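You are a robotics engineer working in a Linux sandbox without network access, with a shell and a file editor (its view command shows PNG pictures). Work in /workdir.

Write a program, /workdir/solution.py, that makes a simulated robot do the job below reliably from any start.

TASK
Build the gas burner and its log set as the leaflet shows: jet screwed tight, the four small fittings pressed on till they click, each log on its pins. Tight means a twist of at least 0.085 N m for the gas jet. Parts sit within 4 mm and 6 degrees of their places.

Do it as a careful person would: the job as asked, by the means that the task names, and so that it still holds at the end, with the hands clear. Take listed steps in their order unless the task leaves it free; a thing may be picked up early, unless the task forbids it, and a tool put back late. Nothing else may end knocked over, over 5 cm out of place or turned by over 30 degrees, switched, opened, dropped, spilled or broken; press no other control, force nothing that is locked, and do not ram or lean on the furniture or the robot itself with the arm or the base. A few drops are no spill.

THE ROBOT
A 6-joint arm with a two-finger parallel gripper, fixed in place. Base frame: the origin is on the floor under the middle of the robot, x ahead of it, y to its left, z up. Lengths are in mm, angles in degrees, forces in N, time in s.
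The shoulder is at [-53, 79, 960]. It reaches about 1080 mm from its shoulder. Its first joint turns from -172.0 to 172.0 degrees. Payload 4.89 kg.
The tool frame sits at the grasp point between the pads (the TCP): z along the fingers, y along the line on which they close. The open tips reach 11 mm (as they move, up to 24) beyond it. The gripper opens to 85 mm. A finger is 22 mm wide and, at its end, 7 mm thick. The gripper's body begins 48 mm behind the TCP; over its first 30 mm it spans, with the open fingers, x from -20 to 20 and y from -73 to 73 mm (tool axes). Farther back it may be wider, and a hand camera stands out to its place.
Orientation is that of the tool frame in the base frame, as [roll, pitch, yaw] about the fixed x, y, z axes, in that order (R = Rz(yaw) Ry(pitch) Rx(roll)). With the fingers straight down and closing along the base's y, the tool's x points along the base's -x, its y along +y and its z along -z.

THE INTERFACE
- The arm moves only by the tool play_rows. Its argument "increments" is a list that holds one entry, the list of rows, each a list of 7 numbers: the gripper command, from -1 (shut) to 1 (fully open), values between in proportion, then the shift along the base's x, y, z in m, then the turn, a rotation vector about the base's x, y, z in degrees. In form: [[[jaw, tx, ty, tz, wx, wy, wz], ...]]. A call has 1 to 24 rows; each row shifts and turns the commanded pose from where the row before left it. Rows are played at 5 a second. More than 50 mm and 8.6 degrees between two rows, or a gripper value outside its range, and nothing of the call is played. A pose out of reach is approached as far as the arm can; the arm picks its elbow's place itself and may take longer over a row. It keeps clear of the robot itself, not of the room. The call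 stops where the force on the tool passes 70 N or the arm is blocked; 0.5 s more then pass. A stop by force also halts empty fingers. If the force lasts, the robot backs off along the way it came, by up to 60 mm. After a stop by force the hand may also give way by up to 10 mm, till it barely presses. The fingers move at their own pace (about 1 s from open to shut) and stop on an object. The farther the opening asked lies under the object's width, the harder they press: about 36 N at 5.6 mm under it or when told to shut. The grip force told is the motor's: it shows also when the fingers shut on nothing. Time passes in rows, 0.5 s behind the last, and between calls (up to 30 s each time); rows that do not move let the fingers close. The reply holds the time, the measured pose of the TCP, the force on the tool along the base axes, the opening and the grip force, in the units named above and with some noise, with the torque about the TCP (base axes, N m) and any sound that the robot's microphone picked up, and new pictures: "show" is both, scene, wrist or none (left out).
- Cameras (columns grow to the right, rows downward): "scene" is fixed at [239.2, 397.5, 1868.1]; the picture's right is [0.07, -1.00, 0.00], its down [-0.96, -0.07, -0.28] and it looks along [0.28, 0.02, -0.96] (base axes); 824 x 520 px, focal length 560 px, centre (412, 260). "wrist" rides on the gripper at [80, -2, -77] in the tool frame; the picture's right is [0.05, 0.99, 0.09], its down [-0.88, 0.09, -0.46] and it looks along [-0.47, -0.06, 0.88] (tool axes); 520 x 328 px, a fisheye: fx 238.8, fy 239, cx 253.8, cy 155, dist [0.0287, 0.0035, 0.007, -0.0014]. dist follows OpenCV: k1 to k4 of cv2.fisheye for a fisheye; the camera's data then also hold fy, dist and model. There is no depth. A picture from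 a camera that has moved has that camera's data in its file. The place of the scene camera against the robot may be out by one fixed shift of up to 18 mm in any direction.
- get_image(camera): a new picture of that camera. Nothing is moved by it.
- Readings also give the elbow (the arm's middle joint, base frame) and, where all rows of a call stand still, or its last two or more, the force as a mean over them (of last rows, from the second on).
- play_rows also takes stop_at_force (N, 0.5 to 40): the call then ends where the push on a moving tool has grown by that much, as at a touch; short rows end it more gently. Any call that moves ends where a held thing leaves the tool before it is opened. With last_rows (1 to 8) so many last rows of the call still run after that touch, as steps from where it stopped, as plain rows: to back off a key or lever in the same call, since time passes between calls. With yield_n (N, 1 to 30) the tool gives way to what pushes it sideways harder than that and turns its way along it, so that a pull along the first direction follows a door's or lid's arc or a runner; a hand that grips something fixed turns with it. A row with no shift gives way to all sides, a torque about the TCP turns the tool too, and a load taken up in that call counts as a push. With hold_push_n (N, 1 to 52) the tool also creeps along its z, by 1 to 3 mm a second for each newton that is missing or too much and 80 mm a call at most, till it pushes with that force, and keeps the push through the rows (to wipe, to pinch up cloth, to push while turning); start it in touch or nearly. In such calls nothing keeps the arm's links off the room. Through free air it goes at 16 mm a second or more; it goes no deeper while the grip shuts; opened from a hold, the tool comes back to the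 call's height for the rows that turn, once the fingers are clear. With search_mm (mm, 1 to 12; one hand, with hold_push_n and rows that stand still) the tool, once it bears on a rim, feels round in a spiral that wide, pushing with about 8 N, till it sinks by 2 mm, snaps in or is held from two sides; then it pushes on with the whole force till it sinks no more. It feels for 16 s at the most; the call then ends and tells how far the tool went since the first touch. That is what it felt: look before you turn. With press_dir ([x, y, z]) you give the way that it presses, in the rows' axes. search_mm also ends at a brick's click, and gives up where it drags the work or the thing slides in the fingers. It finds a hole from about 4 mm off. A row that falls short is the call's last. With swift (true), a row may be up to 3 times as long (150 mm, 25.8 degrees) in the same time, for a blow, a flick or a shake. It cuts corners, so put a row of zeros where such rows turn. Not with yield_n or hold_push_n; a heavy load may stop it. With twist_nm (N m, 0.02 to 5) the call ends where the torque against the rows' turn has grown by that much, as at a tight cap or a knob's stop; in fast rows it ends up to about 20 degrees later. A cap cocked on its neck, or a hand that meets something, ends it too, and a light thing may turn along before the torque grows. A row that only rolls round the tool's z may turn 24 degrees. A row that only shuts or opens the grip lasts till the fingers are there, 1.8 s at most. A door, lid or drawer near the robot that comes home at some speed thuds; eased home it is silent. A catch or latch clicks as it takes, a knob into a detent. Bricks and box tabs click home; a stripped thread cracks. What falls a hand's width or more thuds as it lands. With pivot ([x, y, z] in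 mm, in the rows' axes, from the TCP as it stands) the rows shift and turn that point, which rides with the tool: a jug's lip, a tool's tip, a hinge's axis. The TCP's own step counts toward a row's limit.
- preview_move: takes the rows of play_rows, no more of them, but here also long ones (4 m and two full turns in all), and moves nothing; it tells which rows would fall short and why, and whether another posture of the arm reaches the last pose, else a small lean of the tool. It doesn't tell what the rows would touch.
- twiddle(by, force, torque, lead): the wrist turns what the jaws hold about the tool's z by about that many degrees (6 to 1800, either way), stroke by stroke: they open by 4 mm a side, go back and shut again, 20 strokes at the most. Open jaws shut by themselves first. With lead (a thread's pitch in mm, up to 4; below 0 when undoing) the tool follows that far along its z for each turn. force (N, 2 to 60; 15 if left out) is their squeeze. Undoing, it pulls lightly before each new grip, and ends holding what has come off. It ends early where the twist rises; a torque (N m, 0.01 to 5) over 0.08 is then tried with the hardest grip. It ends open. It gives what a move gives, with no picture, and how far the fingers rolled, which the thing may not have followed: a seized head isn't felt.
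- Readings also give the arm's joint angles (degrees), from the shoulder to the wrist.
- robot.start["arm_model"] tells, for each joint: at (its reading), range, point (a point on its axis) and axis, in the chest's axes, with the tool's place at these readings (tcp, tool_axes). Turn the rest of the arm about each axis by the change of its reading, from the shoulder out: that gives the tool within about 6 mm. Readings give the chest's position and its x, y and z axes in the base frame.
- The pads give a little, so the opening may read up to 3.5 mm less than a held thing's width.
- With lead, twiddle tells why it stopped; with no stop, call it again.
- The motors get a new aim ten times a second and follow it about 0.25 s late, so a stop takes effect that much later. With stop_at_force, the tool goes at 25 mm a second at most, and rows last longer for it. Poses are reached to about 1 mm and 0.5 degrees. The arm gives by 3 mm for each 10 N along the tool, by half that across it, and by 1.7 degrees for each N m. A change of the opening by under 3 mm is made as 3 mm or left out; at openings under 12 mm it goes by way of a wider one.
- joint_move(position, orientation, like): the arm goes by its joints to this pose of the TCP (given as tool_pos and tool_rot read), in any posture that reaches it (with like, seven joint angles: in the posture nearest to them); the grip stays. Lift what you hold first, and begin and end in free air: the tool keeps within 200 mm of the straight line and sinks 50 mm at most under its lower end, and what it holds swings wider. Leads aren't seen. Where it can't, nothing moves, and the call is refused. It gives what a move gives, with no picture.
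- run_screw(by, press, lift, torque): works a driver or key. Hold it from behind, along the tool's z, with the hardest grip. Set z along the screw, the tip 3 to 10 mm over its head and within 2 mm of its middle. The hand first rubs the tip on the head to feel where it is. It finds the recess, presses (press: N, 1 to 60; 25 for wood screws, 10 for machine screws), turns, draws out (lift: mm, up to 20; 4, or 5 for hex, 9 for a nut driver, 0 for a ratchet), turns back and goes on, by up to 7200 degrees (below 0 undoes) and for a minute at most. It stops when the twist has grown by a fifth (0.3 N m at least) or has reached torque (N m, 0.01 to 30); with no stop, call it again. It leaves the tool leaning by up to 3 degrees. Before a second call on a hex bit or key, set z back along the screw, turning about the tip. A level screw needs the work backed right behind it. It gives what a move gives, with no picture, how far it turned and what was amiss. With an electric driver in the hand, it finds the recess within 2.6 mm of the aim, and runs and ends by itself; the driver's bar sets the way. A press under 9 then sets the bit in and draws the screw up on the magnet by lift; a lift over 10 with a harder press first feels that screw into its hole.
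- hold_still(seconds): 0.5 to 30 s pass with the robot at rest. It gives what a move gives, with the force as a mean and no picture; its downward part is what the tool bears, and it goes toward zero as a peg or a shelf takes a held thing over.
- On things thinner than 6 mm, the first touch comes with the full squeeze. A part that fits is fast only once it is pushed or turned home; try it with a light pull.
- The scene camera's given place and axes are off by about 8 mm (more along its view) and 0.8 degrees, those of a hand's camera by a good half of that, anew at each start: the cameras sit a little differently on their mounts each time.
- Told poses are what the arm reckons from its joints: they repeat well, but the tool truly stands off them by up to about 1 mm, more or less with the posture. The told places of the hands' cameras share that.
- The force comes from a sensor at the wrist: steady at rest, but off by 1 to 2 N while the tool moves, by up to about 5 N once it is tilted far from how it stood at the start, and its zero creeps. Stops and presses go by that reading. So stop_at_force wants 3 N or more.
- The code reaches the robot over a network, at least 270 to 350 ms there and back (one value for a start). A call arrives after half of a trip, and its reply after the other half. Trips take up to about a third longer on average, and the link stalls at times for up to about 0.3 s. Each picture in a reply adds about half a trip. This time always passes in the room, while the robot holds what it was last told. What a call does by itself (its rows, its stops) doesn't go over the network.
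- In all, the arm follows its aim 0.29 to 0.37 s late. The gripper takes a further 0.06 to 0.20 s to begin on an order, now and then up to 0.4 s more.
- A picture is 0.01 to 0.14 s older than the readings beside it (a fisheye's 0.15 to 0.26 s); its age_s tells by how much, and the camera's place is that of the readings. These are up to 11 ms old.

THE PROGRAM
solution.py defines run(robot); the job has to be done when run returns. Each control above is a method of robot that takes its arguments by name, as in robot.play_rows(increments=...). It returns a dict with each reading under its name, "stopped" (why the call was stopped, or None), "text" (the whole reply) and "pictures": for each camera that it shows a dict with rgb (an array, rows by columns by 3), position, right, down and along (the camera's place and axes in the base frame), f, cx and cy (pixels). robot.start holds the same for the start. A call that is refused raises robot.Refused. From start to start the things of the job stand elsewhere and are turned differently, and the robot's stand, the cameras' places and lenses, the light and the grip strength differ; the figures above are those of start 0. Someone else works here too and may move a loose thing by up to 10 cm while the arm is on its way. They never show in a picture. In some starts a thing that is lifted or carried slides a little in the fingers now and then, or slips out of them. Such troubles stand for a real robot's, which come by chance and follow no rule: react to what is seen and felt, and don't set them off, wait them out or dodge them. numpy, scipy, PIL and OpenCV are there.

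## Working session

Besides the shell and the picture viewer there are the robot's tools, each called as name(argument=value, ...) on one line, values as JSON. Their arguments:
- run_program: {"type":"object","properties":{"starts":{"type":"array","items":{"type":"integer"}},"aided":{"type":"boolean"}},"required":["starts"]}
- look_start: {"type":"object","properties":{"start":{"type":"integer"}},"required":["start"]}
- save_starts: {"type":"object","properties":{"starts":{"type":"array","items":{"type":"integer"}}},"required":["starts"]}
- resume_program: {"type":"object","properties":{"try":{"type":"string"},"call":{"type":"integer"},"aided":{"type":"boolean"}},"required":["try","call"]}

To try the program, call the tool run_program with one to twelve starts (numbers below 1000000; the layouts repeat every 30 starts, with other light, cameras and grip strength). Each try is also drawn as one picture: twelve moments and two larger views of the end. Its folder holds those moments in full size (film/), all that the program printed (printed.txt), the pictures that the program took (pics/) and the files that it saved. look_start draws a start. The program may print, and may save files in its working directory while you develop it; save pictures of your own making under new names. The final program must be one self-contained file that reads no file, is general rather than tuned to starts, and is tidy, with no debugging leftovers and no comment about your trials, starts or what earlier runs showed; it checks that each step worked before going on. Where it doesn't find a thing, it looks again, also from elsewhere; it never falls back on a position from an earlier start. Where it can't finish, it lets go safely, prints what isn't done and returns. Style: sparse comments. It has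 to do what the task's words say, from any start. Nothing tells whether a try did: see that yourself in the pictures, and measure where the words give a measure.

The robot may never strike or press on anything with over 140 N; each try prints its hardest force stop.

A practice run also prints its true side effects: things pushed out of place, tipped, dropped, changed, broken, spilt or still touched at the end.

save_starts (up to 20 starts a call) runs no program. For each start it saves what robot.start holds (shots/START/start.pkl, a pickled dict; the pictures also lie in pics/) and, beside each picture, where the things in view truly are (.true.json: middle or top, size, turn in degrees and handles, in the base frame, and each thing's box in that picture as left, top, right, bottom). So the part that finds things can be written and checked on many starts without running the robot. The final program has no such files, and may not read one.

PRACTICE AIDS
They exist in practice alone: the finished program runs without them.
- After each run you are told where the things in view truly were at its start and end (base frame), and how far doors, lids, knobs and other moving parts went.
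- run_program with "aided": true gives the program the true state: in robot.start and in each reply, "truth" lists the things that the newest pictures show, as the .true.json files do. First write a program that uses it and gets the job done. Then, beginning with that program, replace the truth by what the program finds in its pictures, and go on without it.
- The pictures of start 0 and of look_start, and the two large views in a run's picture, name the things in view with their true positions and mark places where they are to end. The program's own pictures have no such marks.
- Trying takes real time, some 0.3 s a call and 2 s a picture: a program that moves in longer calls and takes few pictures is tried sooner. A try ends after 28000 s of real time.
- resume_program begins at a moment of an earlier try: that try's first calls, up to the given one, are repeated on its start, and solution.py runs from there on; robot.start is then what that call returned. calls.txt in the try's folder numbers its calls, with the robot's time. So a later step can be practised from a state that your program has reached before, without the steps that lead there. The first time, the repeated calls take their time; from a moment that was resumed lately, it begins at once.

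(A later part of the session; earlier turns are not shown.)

```bash
cd /workdir && cat dev/src/06* dev/src/07*
```

```text
# ---------------------------------------------------------------- grasps

# Width between the pads, the point to hold, and how far below it the fingertips may reach.
Hold = namedtuple('Hold', 'width contact depth')
HOLDS = {
    'gas jet': Hold(18, (0, 0, 8), 6),
    'igniter button': Hold(23.6, (0, 0, 11), 8.5),
    'pilot hood': Hold(16.8, (0, 0, 9.5), 7),
    'spark electrode': Hold(16.8, (0, 0, 10.5), 7),
    'flame sensor': Hold(16.6, (0, 0, 9), 7),
    'burner bar': Hold(25.6, (40, 0, 15), 7),
    'grate bar': Hold(17.4, (0, 0, 51), 8),
    'oak log': Hold(46, (0, 0, 14.6), 11),
    'ash log': Hold(40, (0, 0, 15), 11),
    'birch log': Hold(28.6, (0, 0, 10.8), 8),
    'charred log': Hold(28.8, (0, 0, 10.8), 8),
}
Grasp = namedtuple('Grasp', 'cost T opening')
Plan = namedtuple('Plan', 'cost grasp seat')


def pad_pose(contact, R, along, depth, width, opening, floor):
    """The tool pose with axes R whose pads straddle a line through the contact, centred on it."""
    down = unit(R[:, 2] - (R[:, 2] @ along) * along)
    lean = R[:, 2] @ along
    slope = max(abs(lean), 1e-3) / (R[:, 2] @ down)
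    corner = np.array([11 * np.sign(R[:, 0] @ down), 0, tip_reach(width)])
    if abs(lean) < 1e-3:
        corner[0] = 0

    def placed(h):
        span = -h * slope + min(h / slope, 22 / (R[:, 2] @ down) - h * slope)
        return pose(contact + h * down - along * np.sign(lean) * (abs(lean) >= 1e-3) * span / 2 - R @ corner, R)

    lowest = min(corners(hand_boxes(round(w))[:4], placed(depth))[:, 2].min() for w in (width, opening))
    depth += min(0, lowest - floor) / -down[2]
    return placed(depth), depth


def grasps(thing, floor, rolls=(0,)):
    """Ways to take a part as it lies, the handiest first; the first of the rolls is preferred."""
    hold, T = HOLDS[thing.name], thing.T
    floor += DECK * (apply(T, thing.shape.points)[:, 2].min() > floor + DECK - 4)
    small, upright = thing.name in SMALL, abs(T[2, 2]) > 0.8
    by_leg = thing.name == 'grate bar' and not upright
    pitches = (0, 15, -15, 25, -25, 35, -35, 40, -40, 45, -45, 50, -50, 55, -55, 60, -60)
    if small and upright:
        lines = [heading(bearing(T[:3, 0]) + a) for a in range(30, 390, 60 if thing.name == 'gas jet' else 20)]
    else:
        lines = [sign * T[:3, 2 if small or by_leg else 0] for sign in (1, -1)]
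    shifts = (0,) if small else (0, -12, 12, -25, 25, -40, 40)
    spots = [(np.add(hold.contact, (x, 0, 0)), abs(x) / 8) for x in shifts]
    if by_leg:
        spots = [((leg, 0, z), 0) for leg in (-68, 68) for z in (18, 13)]
    out = []
    for along, pitch, (spot, cost), roll, margin in itertools.product(lines, pitches, spots, rolls, (7, 4)):
        across = unit(np.cross(along, UP))
        R = np.array([along, across, np.cross(along, across)]).T @ rx(roll) @ ry(pitch)
        contact, opening = apply(T, spot), hold.width + 2 * margin
        for _ in range(3):
            grasp, depth = pad_pose(contact, R, along, hold.depth + abs(pitch) / 15, hold.width, opening, floor + 1.8)
            if not small or upright or R[:, 2] @ T[:3, 2] > -0.3:
                break
            # The fingertips must not reach far past the foot of a part that is to be stood up.
            contact = contact - T[:3, 2] * (2.5 + corners(hand_boxes(round(hold.width))[:2], inverse(T) @ grasp)[:, 2].min())
        if depth > 3:
            cost += abs(pitch) / 15 + abs(abs(roll) - rolls[0]) / 4 + (7 - margin) / 2
            out.append(Grasp(cost + max(0, 6 - depth), grasp, opening))
    return sorted(out, key=lambda g: g.cost)


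def tightness(room, poses, opening):
    """A cost for how close the hand comes to things at these poses; infinite where it cannot go."""
    cost = 0
    for T in poses:
        body = room.body_gap(T, opening) if reachable(T) else 0
        finger = room.finger_gap(T, opening) if body > 5 else 0
        if finger < 1:
            return np.inf
        cost = max(cost, max(0, 16 - body) / 3 + max(0, 4 - finger) * 1.5)
    return cost


def awkwardness(T):
    """A cost for setting a part down with the hand at this pose."""
    if not reachable(T):
        return np.inf
    q = posture(T)
    return abs(q[3]) / 20 + abs(q[4] - 90) / 20 + max(0, abs(q[5]) - 130) / 10 + 8 * max(0, -T[2, 0])


def setting(room, name, held, seats, limit):
    """The cost and number of the handiest seat for a part that is held so."""
    best, opening = (limit, None), HOLDS[name].width + 9
    for cost, k in sorted((awkwardness(seat @ held), k) for k, seat in enumerate(seats)):
        if cost >= best[0]:
            break
        there, T = Room(room.table, room.things + [Thing(name, seats[k])]), seats[k] @ held
        cost += max(tightness(there, [T], opening), tightness(room, [shifted(T, 25 * UP)], opening))
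        best = min(best, (cost, k), key=lambda b: b[0])
    return best


def plan(room, thing, seats, options, limit=30, settings=None):
    """The best of the grasps that serve both to take the part and to put it on one of the seats."""
    rest = Room(room.table, [t for t in room.things if t is not thing])
    best, settings, most = None, {} if settings is None else settings, limit
    for k, grasp in enumerate(options):
        if grasp.cost + settings.get(k, [0])[0] >= limit or not reachable(grasp.T):
            continue
        held = inverse(thing.T) @ grasp.T
        if any(seat[2, :3] @ held[:3, 2] < -0.4 for seat in seats):
            cost = grasp.cost + tightness(room, [backed(grasp.T, d) for d in (0, 20, 40)], grasp.opening)
            if cost < limit and k not in settings:
                settings[k] = setting(rest, thing.name, held, seats, most - grasp.cost)
            if cost < limit and settings[k][1] is not None and cost + settings[k][0] < limit:
                limit = cost + settings[k][0]
                best = Plan(limit, grasp, seats[settings[k][1]])
    return best


def raking(room, thing):
    """The pose in which the shut fingers hook behind a part, and the pull that brings it nearer."""
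    skin, tip, best = apply(thing.T, thing.shape.skin()), tip_reach(0), (np.inf, None)
    inset = min(40, room.table.inset(thing) - 5)
    arms = [0] if thing.name in SMALL else np.array([-0.6, 0.6, -0.3, 0.3]) * thing.shape.radius
    for arm, veer in itertools.product(arms, (0, 10, -10, 20, -20, 35, -35)):
        spot = apply(thing.T, HOLDS[thing.name].contact) + arm * thing.T[:3, 0]
        out = heading(bearing(spot - SHOULDER) + veer)
        lane = skin[abs((skin - spot) @ np.cross(out, UP)) < 12]
        stops = (Thing(thing.name, shifted(thing.T, -d * out)) for d in range(20, 90, 10))
        free = len(list(itertools.takewhile(
            lambda t: room.gap(t.shape.boxes, t.T, False) > 3 and room.table.inset(t) > inset, stops)))
        for lean, lap, camera in itertools.product(range(10, 60, 5), (16, 10, 6), (1, -1)):
            cost = lean / 10 + abs(veer) / 15 - lap / 3 - free - abs(arm) / 15
            if not free or cost >= best[0]:
                continue
            R = hand_axes(bearing(camera * out), camera * lean)
            back = camera * R[:, 0]
            touch = lane[(lane @ back).argmax()]
            touch = touch + 2.5 * back - ((touch - spot) @ R[:, 1]) * R[:, 1]
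            lap = min(lap, (touch[2] - room.table.height - 2.5) / -R[2, 2])
            T, pull = pose(touch + 11 * back + (lap - tip) * R[:, 2], R), -10 * (free + 1) * out
            cost += tightness(room, [T, backed(T, 40), shifted(T, pull / 2), shifted(T, pull)], 0)
            best = min(best, (cost, (T, pull)), key=lambda b: b[0])
    return best[1]


# ---------------------------------------------------------------- moving about and looking

SEARCH_ORDER = ['oak log', 'ash log', 'burner bar', 'grate bar', 'grate bar', 'birch log', 'birch log', 'charred log',
                'igniter button', 'flame sensor', 'pilot hood', 'spark electrode', 'gas jet']
SURE = 0.35
# Radius of each arc from which the table is surveyed, and the side to which the camera is turned on it.
ARCS = (620, -90), (480, -45), (700, -135)


class Bench:
    """What the robot knows of the table, and how it moves over it."""

    def __init__(self, robot):
        self.robot, self.arm = robot, Arm(robot)
        self.things, self.mounted = [], []
        self.pan = self.table = self.palette = None
        self.load = self.held = None
        self.doubt = 0.47
        scene = View(robot.start['pictures']['scene']).T
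        self.centre = scene[:3, 3] + scene[:3, 2] * (SHOULDER[2] - 220 - scene[2, 3]) / scene[2, 2]

    def room(self, *without):
        return Room(self.table, [t for t in self.things if t is not self.load and t not in without])

    def loose(self):
        return [t for t in self.things if t.name in HOLDS and t not in self.mounted]

    def scenery(self, *without):
        return [(t.shape, self.arm.T @ self.held if t is self.load else t.T) for t in self.things if t not in without]

    def gap(self, T):
        room = self.room()
        gap = room.hand_gap(T, self.arm.width)
        return min(gap, room.gap(self.load.shape.boxes, T @ self.held)) if self.load else gap

    def overhang(self, T):
        """How far the fingers and their load reach below the TCP."""
        points = corners(hand_boxes(round(self.arm.width))[:4], T)
        if self.load:
            points = np.vstack([points, apply(T @ self.held, self.load.shape.points)])
        return T[2, 3] - points[:, 2].min()

    def route(self, goal):
        a, b = posture(self.arm.T), posture(goal)
        ends = [min(self.gap(T), 8) - 1.5 for T in (self.arm.T, goal)]
        if norm(goal[:3, 3] - self.arm.T[:3, 3]) < 70 and abs(a - b)[3:].max() < 25:
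            path = between(self.arm.T, goal, 15, 4)
            if all(self.gap(T) > min(ends) for T in path):
                return path
        for height, radius in sorted(itertools.product((90, 120, 155, 200, 250, 310), (999, 600, 480, 380)),
                                     key=lambda v: v[0] - v[1] / 3):
            over = [np.r_[q[:2], max(q[2], self.table.height + height + self.overhang(T)), q[3:]]
                    for q, T in ((a, self.arm.T), (b, goal))]
            inner = [np.r_[q[0], min(q[1], radius), q[2:]] for q in over]
            legs = [sweep(p, q) for p, q in zip([a, over[0], *inner, over[1]], [over[0], *inner, over[1], b])]
            needs = ends[0], ends[0], 18, ends[1], ends[1]
            if all(self.gap(T) > needs[k] for k in (2, 1, 3, 0, 4) for T in legs[k]):
                return sum(legs, [])
        raise Trouble('no free way for the arm')

    def go(self, goal):
        arm = self.arm
        for _ in range(2):
            stop = arm.follow(self.route(goal))
            if stop:
                break
            if norm(arm.T[:3, 3] - goal[:3, 3]) < 6:
                return
            note('short', arm.T[:3, 3] - goal[:3, 3], posture(goal))  #DBG
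        raise Trouble(f'the arm stopped on its way ({stop})')

    def view_of(self, target, distance, side=None, pitch=20):
        """Takes a picture of a point from the nearest free pose to the one asked."""
        side = bearing(self.arm.T[:3, 0]) if side is None else side
        changes = itertools.product(range(-165, 181, 15), range(-60, 21, 10), (0, 30, 60, 110))
        for veer, lean, more in sorted(changes, key=lambda c: abs(c[0]) / 3 + abs(c[1]) + c[2] / 2):
            T = self.arm.aimed(target, distance + more, hand_axes(side + veer, pitch + lean))
            if reachable(T) and T[2, 3] - self.overhang(T) > self.table.height + 45 and self.gap(T) > 22:
                self.go(T)
                return self.arm.look()
        raise Trouble('no free place to look from')

    def overview(self, radius, side):
        """Pictures from along an arc high over the table."""
        turns = np.clip(bearing(self.centre - SHOULDER) + np.arange(-60, 49, 18), -91, 125)
        views = []
        for b in turns if bearing(self.arm.T[:3, 3] - SHOULDER) < turns[3] else turns[::-1]:
            T = pose(SHOULDER + radius * heading(b) + 80 * UP, hand_axes(b + side))
            if not self.table:
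                self.arm.follow(sweep(posture(self.arm.T), posture(T)))
            elif self.gap(T) > 15:
                self.go(T)
            views.append(self.arm.look())
        return views

    def survey(self):
        """Finds the pan, the camera's error, the table and the parts."""
        views = []
        for arc in ARCS:
            views += self.overview(*arc)
            T, mount, agree = find_pan([v.again(self.arm.mount) for v in views], self.centre)
            if agree > 0.5:
                break
        else:
            raise Trouble('the burner pan is not to be seen')
        self.set_out(T, mount, views)
        inward = bearing(SHOULDER - self.pan.middle())
        for x, y, distance, side, pitch in ((-70, -20, 215, -120, 25), (70, -20, 215, -60, -5), (0, 0, 280, -20, 25),
                                            (-60, -40, 235, 20, -15), (80, -30, 215, 70, 25), (0, -20, 235, 130, 5)):
            views.append(self.view_of(apply(T, (x, y, DECK)), distance, inward + side, pitch))
        for reaches in (9, 7, 5, 4, 3, 2), (2, 1.5, 1.5):
            T, mount, agree = calibrate(T, views, mount, (), reaches)
        note('pan', T[:3, 3], agree, 'mount', mount[:3, 3], turn_vector(mount[:3, :3]))  #DBG
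        self.set_out(T, mount, views)
        arcs = list(ARCS[1:])
        for name in SEARCH_ORDER:
            while not self.discover(name, views, SURE) and arcs:
                views += self.overview(*arcs.pop())
        self.discover('wooden rest', views, 0)

    def set_out(self, T, mount, views):
        self.pan, self.arm.mount = Thing('burner pan', T), mount
        self.palette = Palette(T, [v.again(mount) for v in views])
        self.table = Table(T, views, self.palette)
        self.things = [self.pan, find_leaflet(self.pan, views, self.palette, self.table)]

    def discover(self, name, views, least):
        thing, worth = find(name, views, self.palette, self.table.height, self.table.area, self.things)
        note(name, worth, thing and off(thing))  #DBG
        if worth > least:
            self.things.append(thing)
        return worth > least

    def seek(self, thing, name, views, area):
        """The likeliest part of that name on the table or else on the pan, and its worth."""
        known = [t for t in self.things[1:] if t is not thing and t.name != 'wooden rest']
        ways, floor = range(len(LIES[name]) if name in SMALL or thing.fell else 1), self.table.height
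        found = find(name, views, self.palette, floor, area, known + [self.pan], ways)
        rim = cv2.convexHull(np.float32(apply(self.pan.T, self.pan.shape.points)[:, :2]))
        size, deck = cv2.intersectConvexConvex(np.float32(area), rim)
        if found[1] > SURE or size < 100:
            return found
        return find(name, views, self.palette, floor + DECK, deck[:, 0], known + [Thing('studs', self.pan.T)], ways, 'pan')

    def spot(self, thing, views, area):
        """Looks for a loose part in the pictures; tells whether it is there."""
        keep(self, f'spot{self.things.index(thing)}')  #DBG
        found, worth = self.seek(thing, thing.name, views, area)
        note('spot', thing.name, worth, found and off(found))  #DBG
        if worth > SURE:
            thing.T = found.T
        draw(views[0], [(thing.shape, thing.T)], 'spot')  #DBG
        return worth > SURE

    def mistaken(self, thing, views):
        """Tells whether a small part looks more like another one, and if so swaps the two."""
        rivals = [t for t in self.loose() if t.name in SMALL and thing.name in SMALL]
        best = max(rivals, key=lambda t: self.seek(thing, t.name, views, disc(thing.middle(), 15))[1], default=thing)
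        thing.T, best.T = best.T, thing.T
        if best is not thing: note('TROUBLE', 'mistaken', thing.name, best.name)  #DBG
        return best is not thing

    def search(self, thing):
        """Looks for a part round where it was, then all over the table."""
        place, side = thing.middle(), bearing(self.arm.T[:3, 0])
        return self.spot(thing, [self.view_of(place, 300, side + veer) for veer in (0, 80, -80)], disc(place, 200)) \
            or any(self.spot(thing, self.overview(*arc), self.table.area) for arc in ARCS)

    def close_views(self, thing):
        """Pictures of a part from close by, a long one lying across the first."""
        side = bearing(self.arm.T[:3, 0])
        if thing.name not in SMALL:
            side += wrap(bearing(thing.T[:3, 1]) - side, 180)
        views = [self.view_of(thing.middle(), 160 + 0.4 * thing.shape.radius, side)]
        if thing.name == 'burner bar':
            side = bearing(self.arm.T[:3, 0])
            views += [self.view_of(apply(thing.T, (x, 0, 10)), 190, side + x, -5) for x in (-90, 90)]
        return views

    def locate(self, thing):
        """Finds a loose part from close by, wherever it has got to."""
        for _ in range(5):
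            place, views = thing.middle(), self.close_views(thing)
            if self.spot(thing, views, disc(place, 40)):
                if norm(thing.middle() - place) < 25 and not self.mistaken(thing, views):
                    return
            elif not self.search(thing):
                break
        raise Trouble(f'the {thing.name} is not to be seen')

    def assembly(self):
        """The pan and what is mounted on it, as one shape."""
        return Shape(*[Solid(s.tone, apply(inverse(self.pan.T) @ t.T, s.points), s.trust)
                       for t in [self.pan] + self.mounted for s in t.shape.solids])

    def move_pan(self, T):
        change = T @ inverse(self.pan.T)
        for thing in [self.pan] + self.mounted:
            thing.T = change @ thing.T

    def register(self, view):
        """Fits the pan and what is on it to a fresh picture."""
        T, agree = fit_pose(self.assembly(), self.pan.T, [view], (2, 2, 0.6, 0.02, 0.02, 0.6),
                            self.scenery(self.pan, *self.mounted), reaches=(4, 3, 2, 1.5))
        note('register', T[:3, 3] - self.pan.T[:3, 3], turn_vector(T[:3, :3] @ self.pan.T[:3, :3].T), agree)  #DBG
        if agree < self.doubt:
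            if not self.search_pan():
                self.doubt = agree - 0.1
            raise Trouble('the burner pan had to be found anew')
        self.move_pan(T)

    def search_pan(self):
        """Finds the pan from high up; tells whether it has moved."""
        views, others = self.overview(*ARCS[0]), self.scenery(self.pan, *self.mounted)
        shape, best = self.assembly(), (self.pan.T, 0.5)
        for T in patches('burner pan', views, self.palette, self.table, others):
            T = T @ pose(R=rz(180 * (T[:3, 0] @ self.pan.T[:3, 0] < 0)))
            best = max(best, fit_pose(shape, T, views, (20, 20, 0.1, 0.02, 0.02, 5), others,
                                      reaches=(9, 7, 5, 4, 3, 2, 1.5)), key=lambda b: b[1])
        note('pan found', best[0][:3, 3] - self.pan.T[:3, 3], best[1])  #DBG
        moved = norm(best[0][:3, 3] - self.pan.T[:3, 3]) > 3
        self.move_pan(best[0])
        return moved
```

```bash
cd /workdir && cat dev/src/08*
```

```text
# ---------------------------------------------------------------- handling

# A part's place in the pan's frame, and how far above it the part is clear of its pins.
Place = namedtuple('Place', 'name x y z yaw entry')
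PLACES = [
    Place('gas jet', -122, SPINE, 22.2, None, 8),
    Place('burner bar', 0, SPINE, 34, 0, 12),
    *[Place(name, x, STUD_ROW, 20.2, None, 10) for name, x in STUDS.items()],
    *[Place('grate bar', x, SPINE, DECK, 90, 14) for x in (-80, 80)],
    Place('ash log', 0, SPINE - 45, 71, 0, 22.5),
    Place('oak log', 0, SPINE + 45, 71, 0, 22.5),
    Place('birch log', -79, SPINE, 105.2, 115, 15),
    Place('birch log', 79, SPINE, 105.2, 65, 15),
    Place('charred log', 0, SPINE, 105.2, 90, 15),
]
HANDY = 6, 9
PADS = np.array([0, 0, 16])
# Shifts and turns, in the tool's axes, by which a part may have slid between the pads.
SLIDES = [(0, 0, 0, 0, 4.5, 0), (0, 0, 0, 0, -4.5, 0), (0, 0, 3.5, 0, 0, 0), (0, 0, 7, 0, 0, 0)]
WIDE_SLIDES = [(x, 0, z, 0, tip, 0) for tip in (0, 6, -6, 12, -12) for x in range(-8, 9, 4) for z in (-4, 0, 5, 10)]


def squared(held):
    """The pose in the hand of a part whose flat sides have laid themselves against the pads."""
    side = held[:3, abs(held[1, :3]).argmax()]
    return pose(PADS, swing(side * np.sign(side[1]), (0, 1, 0))) @ pose(-PADS) @ held


class Hands(Bench):
    def grip(self, thing, grasp):
        """Takes hold of a part if it is still where it was seen."""
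        arm, held, before = self.arm, inverse(grasp.T) @ thing.T, thing.middle()
        arm.jaws(grasp.opening)
        self.go(backed(grasp.T, 35))
        view = arm.look()
        agree = settle(thing, [view], self.scenery(thing), 2, shifts=() if thing.name in SMALL else (-3.5, 3.5))
        note('last look', agree, thing.middle() - before, off(thing))  #DBG
        draw(view, [(thing.shape, thing.T)], 'last')  #DBG
        if agree < 0.4 or norm(thing.middle() - before) > 5:
            return False
        T = shifted(grasp.T, thing.middle() - before)
        arm.trim(backed(T, 35))
        if not arm.slide(T[:3, 3] - arm.T[:3, 3], 5, 7):
            arm.trim(T)
            held = shifted(held, (T[:3, 3] - arm.T[:3, 3]) @ T[:3, :3] * (1, 0, 1))
            arm.jaws(0)
            note('gripped', arm.width, arm.force, arm.T[:3, 3] - T[:3, 3])  #DBG
            if abs(arm.width + 1 - HOLDS[thing.name].width) < (14 if roll_of(thing) else 4):
                flat = thing.name in ('grate bar', 'burner bar')
                self.load, self.held, arm.holding = thing, squared(held) if flat else held, arm.width
                arm.slide(25 * UP, 8)
                note('lifted', arm.width, arm.force, arm.torque)  #DBG
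                return True
            arm.jaws(grasp.opening)
        arm.line(backed(T, 40))
        return False

    def release(self, margin=5):
        """Opens the fingers a little and draws the hand back."""
        arm, thing = self.arm, self.load
        thing.T, arm.holding, self.load = arm.T @ self.held, 0, None
        arm.jaws(max(arm.width, HOLDS[thing.name].width) + 2 * margin)
        arm.line(backed(arm.T, 40), 10)

    def put(self, T):
        """Sets the held part down on the table."""
        arm = self.arm
        self.go(shifted(T, 30 * UP) @ inverse(self.held))
        self.measure(arm.look())
        arm.trim(shifted(T, 25 * UP) @ inverse(self.held))
        arm.slide(-19 * UP, 4, 4) or arm.slide(-8 * UP, 1.5, 3)
        note('put', (arm.T @ self.held)[2, 3] - T[2, 3], arm.force)  #DBG
        self.release()

    def recover(self):
        """Frees the hand after a step that went wrong."""
        arm, thing = self.arm, self.load
        arm.play([np.zeros(6)] * 5)
        if thing and arm.width > 2:
            arm.slide(30 * UP, 4, 25)
            self.put(thing.T)
        elif thing:
            fall = apply(arm.T @ self.held, thing.shape.middle) - thing.middle()
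            thing.T, thing.fell, self.load = shifted(thing.T, fall * (1, 1, 0)), True, None
        arm.line(raised(arm.T, 50))

    def free_spots(self, thing, shun):
        """Places on the table with room round them, the best first."""
        chart = Chart(self.table.area, 10, 20)
        free = np.uint8(chart.within)
        inset = cv2.distanceTransform(free, cv2.DIST_L2, 5) * chart.step
        for other in self.room(thing).things:
            outline = cv2.convexHull(np.int32((apply(other.T, other.shape.points)[:, :2] - chart.xy[0, 0]) / chart.step))
            cv2.fillConvexPoly(free, outline, 0)
        free[~chart.within] = 1
        space = cv2.distanceTransform(free, cv2.DIST_L2, 5) * chart.step
        strain = np.maximum(abs(norm(chart.xy - SHOULDER[:2], axis=2) - 650) - 130, 0)
        score = 50 + np.minimum(space, 100) + 0.5 * np.minimum(inset, 120) - 0.5 * strain \
            - 0.03 * norm(chart.xy - thing.middle()[:2], axis=2)
        for point in shun:
            score -= np.maximum(220 - norm(chart.xy - point[:2], axis=2), 0)
        score[(inset < 50) | (space < 35)] = 0
        return [np.r_[chart.xy[at], self.table.height] for at, worth in chart.peaks(score, 25, 55) if worth > 0]

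    def ways(self, thing):
        """The grasps that suit the mounting of a part."""
        options = grasps(thing, self.table.height)
        if thing.name not in SMALL and thing.T[2, 2] < 0.8:
            return []
        if thing.name == 'gas jet':
            return [g for g in options if g.T[2, 2] < -0.999]
        if thing.name == 'burner bar':
            tab = apply(thing.T, (122, 0, 12))
            return [g for g in options if 55 < apply(inverse(g.T), tab)[0] < 88]
        return options

    def stages(self, thing, shun):
        """Poses on the table from which the part can well be taken to its place."""
        R = ry(90) if thing.T[2, 2] < -0.8 else thing.T[:3, :3] if thing.name in STUDS else np.eye(3)
        place, lie = self.place_for(thing), resting(thing.name, R)
        options = self.ways(Thing(thing.name, shifted(lie, self.table.height * UP)))
        room, found, settings = self.room(thing), [], {}
        # A part that has rolled over is turned back by no more than 55 degrees at a time.
        laid = resting(thing.name, R @ rx(roll_of(thing) - np.clip(roll_of(thing), -55, 55)))
        for spot, yaw in itertools.product(self.free_spots(thing, shun), range(0, 360, 30)):
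            move = pose(spot, rz(yaw)) @ pose(-self.table.height * UP)
            there = Thing(thing.name, pose(spot, rz(yaw)) @ lie)
            if self.table.inset(there) > 20 \
                    and all(room.gap(thing.shape.boxes, shifted(there.T, h * UP), False) > 12 for h in (0, 25, 50)):
                onward = plan(Room(self.table, room.things + [there]), there, self.seats(place),
                              [g._replace(T=move @ g.T) for g in options], HANDY[thing.name in SMALL], settings)
                found += [pose(spot, rz(yaw)) @ laid] * bool(onward)
            if len(found) > 7:
                break
        return found

    def fetch(self, thing, shun=()):
        """Moves a part to where it is easier to take, or first what is in the way."""
        rolls = (20, -20, 10, -10, 0) if roll_of(thing) else (0, 10, -10)
        stages, options = self.stages(thing, shun), grasps(thing, self.table.height, rolls)
        others = [t for t in self.loose() if t is not thing and not shun]
        far = norm((thing.middle() - SHOULDER)[:2]) > 750
        if found := plan(self.room(), thing, stages, options):
            note('fetch', thing.name, len(stages), found.cost, posture(found.grasp.T).round(), found.seat[:3, 3])  #DBG
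            if self.grip(thing, found.grasp):
                self.put(found.seat)
        elif found := plan(self.room(*others), thing, stages, options):
            self.make_way(others, [found.grasp.T, backed(found.grasp.T, 40)], found.grasp.opening)
        elif far and (stroke := raking(self.room(thing), thing)):
            self.rake(thing, *stroke)
        elif far and (stroke := raking(self.room(thing, *others), thing)):
            self.make_way(others, [stroke[0], shifted(*stroke)], 0)
        else:
            raise Trouble(f'the {thing.name} cannot be reached')

    def make_way(self, things, poses, opening):
        thing = max(things, key=lambda t: tightness(Room(self.table, [t]), poses, opening))
        note('TROUBLE', 'in the way', thing.name)  #DBG
        self.locate(thing)
        self.fetch(thing, [poses[0][:3, 3], *linkage(posture(poses[0]))[1]])

    def rake(self, thing, T, pull):
        """Draws a part that lies too far out nearer with the shut fingers."""
        arm = self.arm
        note('rake', thing.name, posture(T).round(), pull)  #DBG
        arm.jaws(0)
        self.go(backed(T, 40))
        arm.trim(backed(T, 40))
        arm.slide(T[:3, 3] - arm.T[:3, 3], 4, 4)
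        arm.slide(pull, 4, 20)
        note('raked', arm.force, arm.T[:3, 3] - T[:3, 3])  #DBG
        arm.line(shifted(backed(arm.T, 15), 25 * UP), 10)
        thing.T = shifted(thing.T, pull * (1 if thing.name in SMALL else 0.5))

    def place_for(self, thing):
        return [p for p in PLACES if p.name == thing.name][sum(t.name == thing.name for t in self.mounted)]

    def measure(self, view, widely=True):
        """Fits the held part, which may have slid or tipped between the pads, to a picture."""
        tool, thing = self.arm.T, self.load
        keep(self, 'measure')  #DBG

        def fit(starts):
            return fit_pose(thing.shape, tool @ self.held, [view], (0.5, 0.6, 1, 0.7, 1, 1), self.scenery(thing),
                            tool[:3, :3], (5, 4, 3, 2, 1.5), apply(tool, PADS), starts)

        T, agree = fit(SLIDES[2:] if thing.name in (*SQUAT, 'pilot hood') else SLIDES)
        wide = None  #DBG
        if widely and agree < 0.5 and (wide := fit(WIDE_SLIDES))[1] > max(0.5, agree + 0.15):
            T, agree = wide
        held = inverse(tool) @ T  #DBG
        note('measure', 100 if wide else 4, apply(held, thing.shape.middle) - apply(self.held, thing.shape.middle), turn_vector(held[:3, :3] @ self.held[:3, :3].T), agree, off(Thing(thing.name, T)))  #DBG
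        if agree > (0.35 if widely else 0.5):
            self.held = inverse(tool) @ T
        return agree > 0.35

    def seats(self, place):
        yaws = range(0, 360, 15) if place.yaw is None else [place.yaw + a for a in (0, 180)]
        loose = pose(4 * UP if place.name in STUDS else (0, 0, 0))
        return [self.pan.T @ loose @ pose(place[1:4], rz(a)) for a in yaws[:1 if place.name == 'burner bar' else None]]

    def nearest_seat(self, place):
        """The seat that asks the least turn of the held part."""
        R = (self.arm.T @ self.held)[:3, :3]
        if place.yaw is None:
            return pose(apply(self.pan.T, place[1:4]), swing(R[:, 2], UP) @ R)
        return max(self.seats(place), key=lambda seat: seat[:3, 0] @ R[:, 0])

    def align(self, place, clear):
        """Brings the held part over its pins by sight, that far clear of them."""
        arm, high = self.arm, clear > 20
        for _ in range(3):
            view = arm.look()
            self.register(view)
            seen = self.measure(view, high)
            draw(view, [(self.load.shape, arm.T @ self.held), (self.assembly(), self.pan.T)], 'align')  #DBG
            if high and not seen:
                raise Trouble('the part does not sit in the fingers as it should')
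            goal = shifted(self.nearest_seat(place), (place.entry + clear) * UP) @ inverse(self.held)
            far = norm(goal[:3, 3] - arm.T[:3, 3])
            arm.trim(goal)
            note('aligned', far, arm.T[:3, 3] - goal[:3, 3], turn_vector(arm.T[:3, :3] @ goal[:3, :3].T))  #DBG
            if far < 1.5:
                break

    def height(self, place):
        """How far the held part is above its seat."""
        return (self.arm.T @ self.held)[2, 3] - self.pan.T[2, 3] - place.z
```

```bash
cd /workdir && cat dev/src/09*; cat dev/build.sh dev/ex1.py dev/tail.py
```

```text
# ---------------------------------------------------------------- the job

# The fingers' opening, and the height on a fitting at which their tips bear when they press it on.
PRESS = {'pilot hood': (0, 36), 'spark electrode': (5, 28.6), 'flame sensor': (0, 44), 'igniter button': (0, 21.2)}
# Offsets along and across the pads at which a part is tried; before each zero it is aligned anew.
PROBES = (0, 0), (0, 0), (2, 0), (-2, 0), (0, 0), (0, 1.8), (0, -1.8), (4, 0), (-4, 0)


class Job(Hands):
    done = 0

    def take(self, place):
        """Gets a part into the hand in a way that suits its place; returns the seat to make for."""
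        if not any(t.name == place.name for t in self.loose()) \
                and not any(self.discover(place.name, self.overview(*arc), SURE / 2) for arc in ARCS):
            raise Trouble(f'the {place.name} is not to be seen')
        thing = min((t for t in self.loose() if t.name == place.name), key=lambda t: norm(t.middle() - self.pan.middle()))
        for _ in range(6):
            self.locate(thing)
            found = plan(self.room(), thing, self.seats(place), self.ways(thing), HANDY[thing.name in SMALL] + 2)
            if not found:
                self.fetch(thing)
                continue
            note('plan', thing.name, found.cost, posture(found.grasp.T).round(), posture(found.seat @ inverse(thing.T) @ found.grasp.T).round())  #DBG
            if self.grip(thing, found.grasp):
                return found.seat
        raise Trouble(f'the {thing.name} could not be taken')

    def ease(self, place):
        """Lowers the held part, giving way to the pins' chamfers; tells whether it went on."""
        arm, still = self.arm, [np.zeros(6)] * 2
        arm.play(still)
        force, torque = arm.force, arm.torque
        if not arm.slide(-(self.height(place) + 4.5) * UP, 1.5, 4):
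            return False
        for _ in range(16):
            push, wrench = arm.force - force, (arm.torque - torque)[2]
            note('ease', self.height(place), push, arm.torque - torque)  #DBG
            if self.height(place) < (5 if place.name == 'gas jet' else 2):
                break
            aside = np.round(unit(push[:2])) * (norm(push[:2]) > max(1.2, 0.35 * push[2]))
            veer = 0.5 * np.sign(wrench) * (place.yaw is not None and abs(wrench) > 0.1)
            step = np.r_[aside, -1.5 * (push[2] < 5), 0, 0, veer]
            if not step.any():
                break
            arm.play([step] + still)
        arm.slide(max(0, (arm.force - force)[2] / 2.5 - 0.5) * UP, 3)
        return (1 if place.name == 'gas jet' else -3) < self.height(place) < max(5.5, place.entry - 7)

    def lower(self, place):
        """Feels the held part onto its pins."""
        arm = self.arm
        across = unit(arm.T[:3, 1] * (1, 1, 0))
        for a, b in PROBES:
            if not (a or b):
                self.align(place, 3)
            miss = a * np.cross(across, UP) + b * across
            note('try', a, b)  #DBG
            arm.trim(shifted(self.nearest_seat(place), miss + (place.entry + 3) * UP) @ inverse(self.held))
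            if self.ease(place):
                return
            arm.slide((place.entry + 3 - self.height(place)) * UP, 3)
        raise Trouble(f'the {place.name} does not go onto its place')

    def screw(self):
        """Runs the jet down its thread, then turns on till the wrist feels it stand fast."""
        arm = self.arm
        arm.holding = 0
        for _ in range(6):
            if not arm.read(self.robot.twiddle(by=1500, force=15, torque=0.12, lead=1)):
                continue
            slack = arm.torque[2]
            arm.jaws(0)
            if arm.width < 15:
                break
            for _ in range(25):
                arm.play([(0, 0, 0, 0, 0, -1), np.zeros(6), np.zeros(6)])
                note('twist', arm.torque[2] - slack)  #DBG
                if arm.torque[2] - slack > 0.2:
                    print(f'gas jet: tightened with {arm.torque[2] - slack:.2f} N m')
                    return
        self.release()
        raise Trouble('it does not come tight')

    def clicked(self):
        return self.arm.heard.rfind('snap') > self.arm.heard.rfind('pop')

    def press(self, thing):
        """Presses a fitting down with the fingertips till it clicks."""
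        arm, (opening, height) = self.arm, PRESS[thing.name]
        top = apply(thing.T, (0, 0, height))
        arm.jaws(opening)
        side, room = bearing(arm.T[:3, 0]), self.room(thing)
        poses = [pose(top + tip_reach(opening) * UP, hand_axes(side + a)) for a in range(-180, 180, 15)]
        T = min(poses, key=lambda T: tightness(room, [T], opening) + angle_between(T[:3, 0], heading(side)) / 90)
        self.go(shifted(T, 25 * UP))
        arm.trim(shifted(T, 15 * UP))
        arm.slide(-19 * UP, 2, 5)
        note('touched', arm.T[:3, 3] - T[:3, 3], arm.force)  #DBG
        for _ in range(10):
            if self.clicked() or arm.force[2] > 52:
                break
            arm.play([(0, 0, -1.5, 0, 0, 0)] * 2 + [np.zeros(6)])
            note('pressing', arm.T[:3, 3] - T[:3, 3], arm.force)  #DBG
        for _ in range(5):
            if arm.force[2] > 6:
                arm.play([(0, 0, (arm.force[2] - 3) / 3, 0, 0, 0), np.zeros(6)])
        arm.jaws(16)
        arm.slide(25 * UP, 6)

    def mount(self, place):
        """Takes the part, puts it on its place and lets go."""
        arm = self.arm
        seat = self.take(place)
        thing, arm.heard = self.load, ''
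        self.go(shifted(seat, (place.entry + 28) * UP) @ inverse(self.held))
        self.align(place, 28)
        arm.trim(shifted(self.nearest_seat(place), (place.entry + 3) * UP) @ inverse(self.held))
        snapshot(self)  #DBG
        self.lower(place)
        if place.name == 'gas jet':
            self.screw()
        seat = self.nearest_seat(place)
        self.release()
        thing.T = seat
        self.mounted.append(thing)

    def in_place(self, thing):
        """Tells whether a slanting look from some side shows the part where it belongs."""
        side = bearing(self.arm.T[:3, 0])
        for veer in (0, 60, 120, 200, 280):
            view = self.view_of(thing.middle(), 175 + 0.5 * thing.shape.radius, side + veer, -10)
            self.register(view)
            keep(self, f'check{self.things.index(thing)}')  #DBG
            turns = [(0, 0, 0, 0, 0, a) for a in (15, 30, 45) if thing.name == 'gas jet']
            T, agree = fit_pose(thing.shape, thing.T, [view], (1, 1, 1, 1, 1, 1), self.scenery(thing), starts=turns)
            miss = apply(T, thing.shape.middle) - thing.middle()
            note('check', thing.name, miss, turn_vector(thing.T[:3, :3].T @ T[:3, :3]), agree, off(thing))  #DBG
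            draw(view, [(thing.shape, T)], 'check')  #DBG
            if agree > (0.45 if thing.name in ('grate bar', 'ash log') else 0.6) and norm(miss) < 3.5:
                return True
        return False

    def build(self, place):
        """Does one step of the leaflet, anew if it goes wrong."""
        for attempt in range(6):
            try:
                if attempt:
                    self.recover()
                if len(self.mounted) == self.done:
                    self.mount(place)
                    if place.name in PRESS:
                        self.press(self.mounted[-1])
                elif place.name in PRESS and not self.clicked():
                    self.press(self.mounted[-1])
                if not self.in_place(self.mounted[-1]):
                    self.mounted.pop().fell = True
                    raise Trouble('it is not on its place')
                if place.name in PRESS and not self.clicked():
                    raise Trouble('it has not clicked')
                self.done += 1
                snapshot(self)  #DBG
                return
            except (Trouble, self.robot.Refused) as trouble:
                print(f'{place.name}: {trouble}')
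                note('TROUBLE', place.name, trouble)  #DBG
        raise Trouble(f'the {place.name} could not be mounted')

    def stand_clear(self):
        """Sets down what is still in the hand and lifts the hand away."""
        arm = self.arm
        if self.load:
            with suppress(Trouble):
                self.recover()
        arm.holding = 0
        if self.load:
            arm.slide((self.table.height - arm.T[2, 3]) * UP, 4, 5)
            self.release()
        arm.line(raised(arm.T, max(0, SHOULDER[2] + 60 - arm.T[2, 3])))


def run(robot):
    robot = Spy(robot)  #DBG
    job = Job(robot)
    try:
        job.survey()
        snapshot(job)  #DBG
        for place in PLACES:
            job.build(place)
        print('The burner and its log set are built.')
    except (Trouble, robot.Refused) as trouble:
        print(f'Stopped: {trouble}. Not done:', ', '.join(place.name for place in PLACES[job.done:]))
    job.stand_clear()
    judge(job)  #DBG
    snapshot(job)  #DBG
#!/bin/bash
# usage: build.sh [tail.py [state.pkl]] ; build.sh final
cd /workdir
if [ "$1" = final ]; then cat dev/src/*.py | grep -v '#DBG$' > solution.py; exit; fi
cat dev/src/*.py dev/dbg.py > dev/sol.py
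cp dev/sol.py solution.py
if [ -n "$2" ]; then python3 -c "import base64,zlib;print('STATE = pickle.loads(zlib.decompress(base64.b64decode(%r)))'%base64.b64encode(zlib.compress(open('$2','rb').read())))" >> solution.py; else echo "STATE = None" >> solution.py; fi
[ -n "$1" ] && cat $1 >> solution.py
python3 -m py_compile solution.py


def run(robot):
    robot = Spy(robot); job = Job(robot); arm = job.arm
    job.survey(); snapshot(job)
    rng = np.random.default_rng(int(abs(job.pan.T[0, 3]) * 10))
    for name in ('birch log', 'charred log', 'oak log', 'burner bar', 'ash log', 'birch log', 'burner bar'):
        place = [p for p in PLACES if p.name == name][0]
        try:
            job.take(place); thing = job.load
            opts = [shifted(s, 62 * UP) @ pose(R=rx(a)) @ inverse(job.held) for s in job.stages(thing, ()) for a in rng.permutation([-1, 1]) * rng.uniform(65, 90)]
            T = [T for T in opts if 20 < posture(T)[4] < 160 and abs(posture(T)[3]) < 95 and abs(posture(T)[5]) < 170 and norm(tool_pose(posture(T)) - T) < 1 and posture(T)[1] > 250 and job.gap(T) > 3][0]
            job.go(T); job.release(12); thing.fell = True
            thing.T = pose([*thing.middle()[:2], job.table.height], rz(bearing(thing.T[:3, 0])))
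            arm.line(raised(arm.T, 50))
            note('TROUBLE', 'dropped', name); snapshot(job)
        except Exception as e:
            note('TROUBLE', 'setup', repr(e)); job.recover(); continue
        for k in range(3):
            try:
                if k: job.recover()
                job.take(place); thing = job.load
                job.put(job.stages(thing, ())[0])
                note('TROUBLE', 'RIGHTED', off(thing))
                break
            except Trouble as e:
                note('TROUBLE', e)
        else:
            job.recover()
    snapshot(job)


def run(robot):
    job = Job.__new__(Job); job.robot = Spy(robot); job.arm = Arm(job.robot); job.doubt = 0.47
    restore(job, STATE)
    job.centre = job.pan.middle(); job.done = len(job.mounted)
    for t in job.loose(): t.fell = t.name == PLACES[job.done].name
    try:
        if job.load: job.recover()
        for place in PLACES[job.done:job.done + STATE.get('steps', 1)]:
            job.build(place)
    except Trouble as e:
        print('Stopped', e)
    job.stand_clear()
    snapshot(job)
```

```bash
cd /workdir && dev/build.sh final && python3 -m pyflakes solution.py; python3 -c "import solution" && grep -n "note(\|keep(\|draw(\|snapshot(\|judge(" solution.py; cat dev/dbg.py; cat dev/sum.sh
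```

```text
# ---------------------------------------------------------------- development only
import pickle, base64, time, zlib
np.set_printoptions(precision=2, suppress=True, linewidth=200)
DBG = dict(truth={}, calls=0, t=0, n=0, log=[], t0=time.process_time())


def note(*a):
    print(f"[{DBG['calls']} {DBG['t']:.0f}s cpu{time.process_time() - DBG['t0']:.0f}]", *[f'{x:.2f}' if isinstance(x, (float, np.floating)) else x for x in a], file=open('notes.txt', 'a') if 'robot' in DBG else None, flush=True)


def off(thing):
    ts = DBG['truth'].get(thing.name)
    if not ts:
        return str(thing.middle().round(1))
    t = min(ts, key=lambda t: norm(thing.middle() - t['centre']))
    return f"off {(thing.middle() - t['centre']).round(1)} yaw {t['yaw']} tilt {t['tilt']}"


class Spy:
    def __init__(self, robot):
        self._r, self.Refused, self.start = robot, robot.Refused, robot.start
        self._eat(robot.start)
        DBG['robot'] = 1

    def _eat(self, r):
        fresh = {}
        for t in r.get('truth', []):
            if 'centre' in t:
                fresh.setdefault(t['name'], []).append(t)
        for n, ts in fresh.items():
            old = [o for o in DBG['truth'].get(n, []) if n in ('birch log', 'grate bar') and all(norm(np.array(o['centre']) - t['centre']) > 20 for t in ts)]
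            DBG['truth'][n] = ts + old[:1]
        DBG['t'] = r.get('time_s', DBG['t'])

    def __getattr__(self, name):
        def call(**k):
            r = getattr(self._r, name)(**k)
            DBG['calls'] += 1
            self._eat(r)
            if r.get('pictures', {}).get('wrist'): DBG['picture'] = r['pictures']['wrist']
            extra = {x: r[x] for x in r if not x.startswith('stopped in') and x not in ('stopped', 'text', 'time_s', 'tool_pos', 'tool_rot', 'ft_force', 'ft_torque', 'width', 'gripper_force', 'joint angles', 'elbow', 'pictures', 'truth', 'chest position', 'chest axes', 'mean force', "joints allow a turn about the tool's z of")}
            if name != 'get_image' and (r.get('stopped') or extra or name != 'play_rows'):
                note('   >', name, (r.get('stopped') or '')[:150].replace('the force on the tool changed by as much as was asked; the commanded pose now lies on the row', 'TOUCH').split("'s line")[0], extra, r['ft_force'], r['width'])
            DBG['log'].append((DBG['calls'], name, k, {x: r[x] for x in r if x != 'pictures'}))
            return r
        return call


def draw(view, items, name, fx=2, crop=None):
    im = cv2.resize(view.rgb[:, :, ::-1], None, fx=fx, fy=fx, interpolation=cv2.INTER_CUBIC)
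    for k, (shape, T) in enumerate(items):
        _, uv, _, _ = outline(view, shape, T, [i for j, i in enumerate(items) if j != k])
        for u in (uv + 0.5) * fx - 0.5:
            cv2.circle(im, (int(round(u[0] * 4)), int(round(u[1] * 4))), 2, ((0, 0, 255), (0, 255, 0), (255, 0, 255))[min(k, 2)], -1, cv2.LINE_AA, 2)
    cv2.imwrite(f"d{DBG['calls']:04d}_{name.replace(' ', '_')}.jpg", im, [cv2.IMWRITE_JPEG_QUALITY, 92])


def keep(job, tag):
    if 'picture' not in DBG: return
    pickle.dump(dict(state(job), picture=DBG['picture']), open(f"k{DBG['calls']:04d}_{tag}.pkl", 'wb'))


def snapshot(job, tag=''):
    pickle.dump(state(job), open(f"s{DBG['calls']:04d}.pkl", 'wb'))
    pickle.dump(DBG['log'], open('log.pkl', 'wb'))
    note('snapshot', tag)


def state(job):
    ix = lambda t: None if t is None else job.things.index(t)
    return dict(things=[(t.name, t.T) for t in job.things], mounted=[ix(t) for t in job.mounted], load=ix(job.load), held=job.held,
             mount=job.arm.mount, opening=job.arm.opening, camera=job.arm.camera, table=job.table.__dict__, palette=job.palette.__dict__, calls=DBG['calls'],
             truth=DBG['truth'], tool=job.arm.T, width=job.arm.width, scene={k: v for k, v in job.robot.start['pictures']['scene'].items() if k != 'rgb'})


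def ortho(T):
    if T is None: return None
    U, _, V = np.linalg.svd(T[:3, :3])
    return pose(T[:3, 3], U @ V)


def restore(job, s):
    job.things = [Thing(n, ortho(T)) for n, T in s['things']]
    job.pan, job.mounted = job.things[0], [job.things[i] for i in s['mounted']]
    job.load, job.held = None if s['load'] is None else job.things[s['load']], ortho(s['held'])
    job.arm.mount, job.arm.opening, job.arm.camera = s['mount'], s['opening'], s['camera']
    job.table, job.palette = Table.__new__(Table), Palette.__new__(Palette)
    job.table.__dict__, job.palette.__dict__ = s['table'], s['palette']
    job.robot.start.setdefault('pictures', {})['scene'] = dict(s['scene'], rgb=np.zeros((8, 8, 3), np.uint8))
    DBG['calls'], DBG['truth'] = DBG['calls'] + s['calls'] + s.get('skew', 0), s['truth']


def judge(job):
    if not DBG['truth']: return
    job.arm.look()
    tr = DBG['truth']; p = tr['burner pan'][0]
    P = pose(np.array(p['centre']) - 25 * UP, rz(p['yaw'])); bad = []; worst = 0
    for pl in PLACES:
        want = apply(P @ pose(pl[1:4], rz(pl.yaw or 0)), SHAPES[pl.name].middle)
        t = min(tr[pl.name], key=lambda t: norm(want - t['centre']))
        d = norm(want - t['centre']); a = 0 if pl.yaw is None else abs(wrap(t['yaw'] + 90 * (pl.name == 'grate bar') - p['yaw'] - pl.yaw, 360 if pl.name == 'burner bar' else 180))
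        worst = max(worst, d)
        if d > 2.5 or a > 3 or t['tilt'] > 3: bad.append((pl.name, round(d, 1), a, t['tilt']))
    note('TROUBLE' if bad else 'JUDGE', bad or 'ok', worst)
#!/bin/bash
# short summary of runs: sum.sh 029
cd /workdir
for d in $(ls -dv runs/$1_start*); do echo -n "== ${d#runs/}"; python3 - $d <<'P'
import sys,re
o=''; ease=0
for l in open(sys.argv[1]+'/notes.txt'):
    m=re.match(r'\[(\d+) \S+ \S+\] +(.*)',l)
    if not m: continue
    c,t=m.groups(); w=t.split()
    if 'TOUCH' in t: pass
    if t.startswith('try'): ease+=1
    if t.startswith('check'):
        a=re.findall(r'\] (\d\.\d\d) ',t)[0]; o+=f" {w[1][:2]}"+(a[1:] if float(a)<(0.55 if w[1] in('grate','ash') else 0.72) else '')+(f"x{ease}" if ease>1 else ''); ease=0
    elif t.startswith('JUDGE'): o+=' '+t
    elif t.startswith('TROUBLE'): o+=f"\n   [{c} {t[8:110]}]"
    elif t.startswith('fetch'): o+=' f'
    elif t.startswith('rake '): o+=f' RAKE@{c}'
    elif t.startswith('spot'):
        a=float(re.findall(r' (\d(?:\.\d\d)?) ',t)[0])
        if a<0.55: o+=f' (spot@{c} {a})'
    elif t.startswith('last look'):
        if float(w[2])<0.55: o+=f' (last@{c} {w[2]})'
    elif t.startswith('measure'):
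        a=float(re.findall(r'\] (\d\.\d\d) ',t)[0])
        if a<0.52 or int(w[1])>10: o+=f' (meas@{c} {a})'
    elif t.startswith('register'):
        if float(w[-1])<0.65: o+=f' (reg@{c} {w[-1]})'
    elif t.startswith('short'): o+=f' (short@{c})'
    elif t.startswith('>') and 'TOUCH' not in t and 'twiddle' not in t and "'snap'" not in t: o+=f' <{c} {t[12:70]}>'
print(o)
P
done
python3.13: No module named pyflakes
```

run_program(starts=[121,132,147])

```text
start 121: the program ran to its end; ended at 1296 s after 597 calls; force stops 0; side effects: none; picture: runs/043_start121/film.png
truly, at the start (base frame, mm): burner bar middle [346.0, 677.0, 758.0], turned 65.0 degrees; grate bar middle [615.0, 312.0, 782.0], turned 75.0 degrees; grate bar middle [787.0, 270.0, 782.0], turned -78.0 degrees; oak log middle [353.0, 847.0, 767.0], turned 57.0 degrees; ash log middle [208.0, 892.0, 767.0], turned -166.0 degrees; birch log middle [846.0, 178.0, 755.0], turned -150.0 degrees; charred log middle [806.0, 478.0, 755.0], turned 167.0 degrees; birch log middle [943.0, 589.0, 755.0], turned 132.0 degrees; gas jet middle [683.0, 708.0, 752.0], turned 42.0 degrees; pilot hood middle [501.0, 388.0, 752.0], turned 146.0 degrees; spark electrode middle [469.0, 437.0, 751.0], turned 59.0 degrees; flame sensor middle [845.0, 363.0, 750.0], turned -1.0 degrees; igniter button middle [738.0, 445.0, 753.0], turned -125.0 degrees; wooden rest middle [355.0, 661.0, 747.0], turned -27.0 degrees; burner pan middle [571.0, 602.0, 768.0], turned -32.0 degrees
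truly, at the end (base frame, mm): burner bar middle [578.0, 619.0, 788.0], turned -32.0 degrees; grate bar middle [512.0, 659.0, 798.0], turned 149.0 degrees; grate bar middle [649.0, 576.0, 798.0], turned -31.0 degrees; oak log middle [603.0, 656.0, 839.0], turned -32.0 degrees; ash log middle [557.0, 579.0, 839.0], turned 149.0 degrees; birch log middle [647.0, 576.0, 861.0], turned 34.0 degrees; charred log middle [581.0, 618.0, 861.0], turned -121.0 degrees; birch log middle [513.0, 659.0, 861.0], turned -97.0 degrees; pilot hood middle [454.0, 573.0, 781.0], turned 149.0 degrees; spark electrode middle [492.0, 549.0, 783.0], turned -95.0 degrees; flame sensor middle [530.0, 526.0, 785.0], turned -91.0 degrees; igniter button middle [620.0, 471.0, 773.0], turned -127.0 degrees; burner pan middle [571.0, 602.0, 768.0], turned -31.0 degrees; wooden rest middle [355.0, 661.0, 747.0], turned -27.0 degrees; leaflet middle [746.0, 864.0, 875.0], turned -34.0 degrees
gas jet: tightened with 0.36 N m
The burner and its log set are built.

start 132: the program ran to its end; ended at 1196 s after 574 calls; force stops 0; side effects: none; picture: runs/043_start132/film.png
truly, at the start (base frame, mm): burner bar middle [431.0, 758.0, 753.0], turned 42.0 degrees; grate bar middle [892.0, 477.0, 777.0], turned -163.0 degrees; grate bar middle [685.0, 311.0, 777.0], turned 6.0 degrees; oak log middle [291.0, 705.0, 762.0], turned 55.0 degrees; ash log middle [274.0, 954.0, 762.0], turned -92.0 degrees; birch log middle [736.0, 395.0, 750.0], turned -53.0 degrees; charred log middle [823.0, 416.0, 750.0], turned -44.0 degrees; birch log middle [740.0, 211.0, 750.0], turned 37.0 degrees; gas jet middle [952.0, 338.0, 747.0], turned 59.0 degrees; pilot hood middle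 [656.0, 660.0, 747.0], turned 20.0 degrees; spark electrode middle [880.0, 272.0, 746.0], turned 29.0 degrees; flame sensor middle [869.0, 156.0, 745.0], turned 66.0 degrees; igniter button middle [548.0, 271.0, 748.0], turned -102.0 degrees; burner pan middle [515.0, 520.0, 763.0], turned -42.0 degrees; wooden rest middle [442.0, 745.0, 742.0], turned -41.0 degrees
truly, at the end (base frame, mm): burner bar middle [524.0, 536.0, 783.0], turned -41.0 degrees; grate bar middle [586.0, 480.0, 793.0], turned -42.0 degrees; grate bar middle [467.0, 586.0, 793.0], turned -42.0 degrees; oak log middle [557.0, 568.0, 834.0], turned -42.0 degrees; ash log middle [496.0, 499.0, 834.0], turned 138.0 degrees; birch log middle [467.0, 586.0, 856.0], turned -106.0 degrees; charred log middle [526.0, 533.0, 856.0], turned 48.0 degrees; birch log middle [585.0, 480.0, 856.0], turned 23.0 degrees; pilot hood middle [394.0, 512.0, 776.0], turned 155.0 degrees; spark electrode middle [427.0, 482.0, 778.0], turned -87.0 degrees; flame sensor middle [461.0, 452.0, 780.0], turned -57.0 degrees; igniter button middle [540.0, 382.0, 768.0], turned -114.0 degrees; burner pan middle [515.0, 520.0, 763.0], turned -41.0 degrees; wooden rest middle [442.0, 745.0, 742.0], turned -41.0 degrees; leaflet middle [770.0, 798.0, 870.0], turned -42.0 degrees
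gas jet: tightened with 0.23 N m
The burner and its log set are built.

start 147: the program ran to its end; ended at 1368 s after 593 calls; force stops 0; side effects: none; picture: runs/043_start147/film.png
truly, at the start (base frame, mm): burner bar middle [239.0, 804.0, 757.0], turned 67.0 degrees; grate bar middle [619.0, 598.0, 781.0], turned 140.0 degrees; grate bar middle [684.0, 460.0, 781.0], turned -48.0 degrees; oak log middle [75.0, 910.0, 767.0], turned 56.0 degrees; ash log middle [134.0, 848.0, 767.0], turned 44.0 degrees; birch log middle [804.0, 609.0, 754.0], turned 136.0 degrees; charred log middle [716.0, 399.0, 754.0], turned 36.0 degrees; birch log middle [758.0, 563.0, 754.0], turned 149.0 degrees; gas jet middle [801.0, 459.0, 752.0], turned -81.0 degrees; pilot hood middle [834.0, 325.0, 751.0], turned -64.0 degrees; spark electrode middle [876.0, 498.0, 751.0], turned 178.0 degrees; flame sensor middle [712.0, 681.0, 749.0], turned 154.0 degrees; igniter button middle [585.0, 406.0, 753.0], turned -179.0 degrees; burner pan middle [444.0, 693.0, 767.0], turned -32.0 degrees
truly, at the end (base frame, mm): burner bar middle [451.0, 710.0, 787.0], turned -32.0 degrees; grate bar middle [386.0, 750.0, 797.0], turned 148.0 degrees; grate bar middle [521.0, 665.0, 797.0], turned -32.0 degrees; oak log middle [478.0, 746.0, 839.0], turned 148.0 degrees; ash log middle [429.0, 670.0, 839.0], turned 148.0 degrees; birch log middle [520.0, 665.0, 860.0], turned -147.0 degrees; charred log middle [453.0, 707.0, 860.0], turned 58.0 degrees; birch log middle [387.0, 750.0, 860.0], turned -97.0 degrees; pilot hood middle [326.0, 665.0, 780.0], turned 161.0 degrees; spark electrode middle [364.0, 641.0, 782.0], turned -32.0 degrees; flame sensor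 middle [402.0, 617.0, 784.0], turned -45.0 degrees; igniter button middle [491.0, 561.0, 773.0], turned -108.0 degrees; burner pan middle [444.0, 693.0, 767.0], turned -32.0 degrees; wooden rest middle [258.0, 847.0, 746.0], turned -26.0 degrees; leaflet middle [596.0, 958.0, 875.0], turned -24.0 degrees
gas jet: tightened with 0.22 N m
The burner and its log set are built.
```

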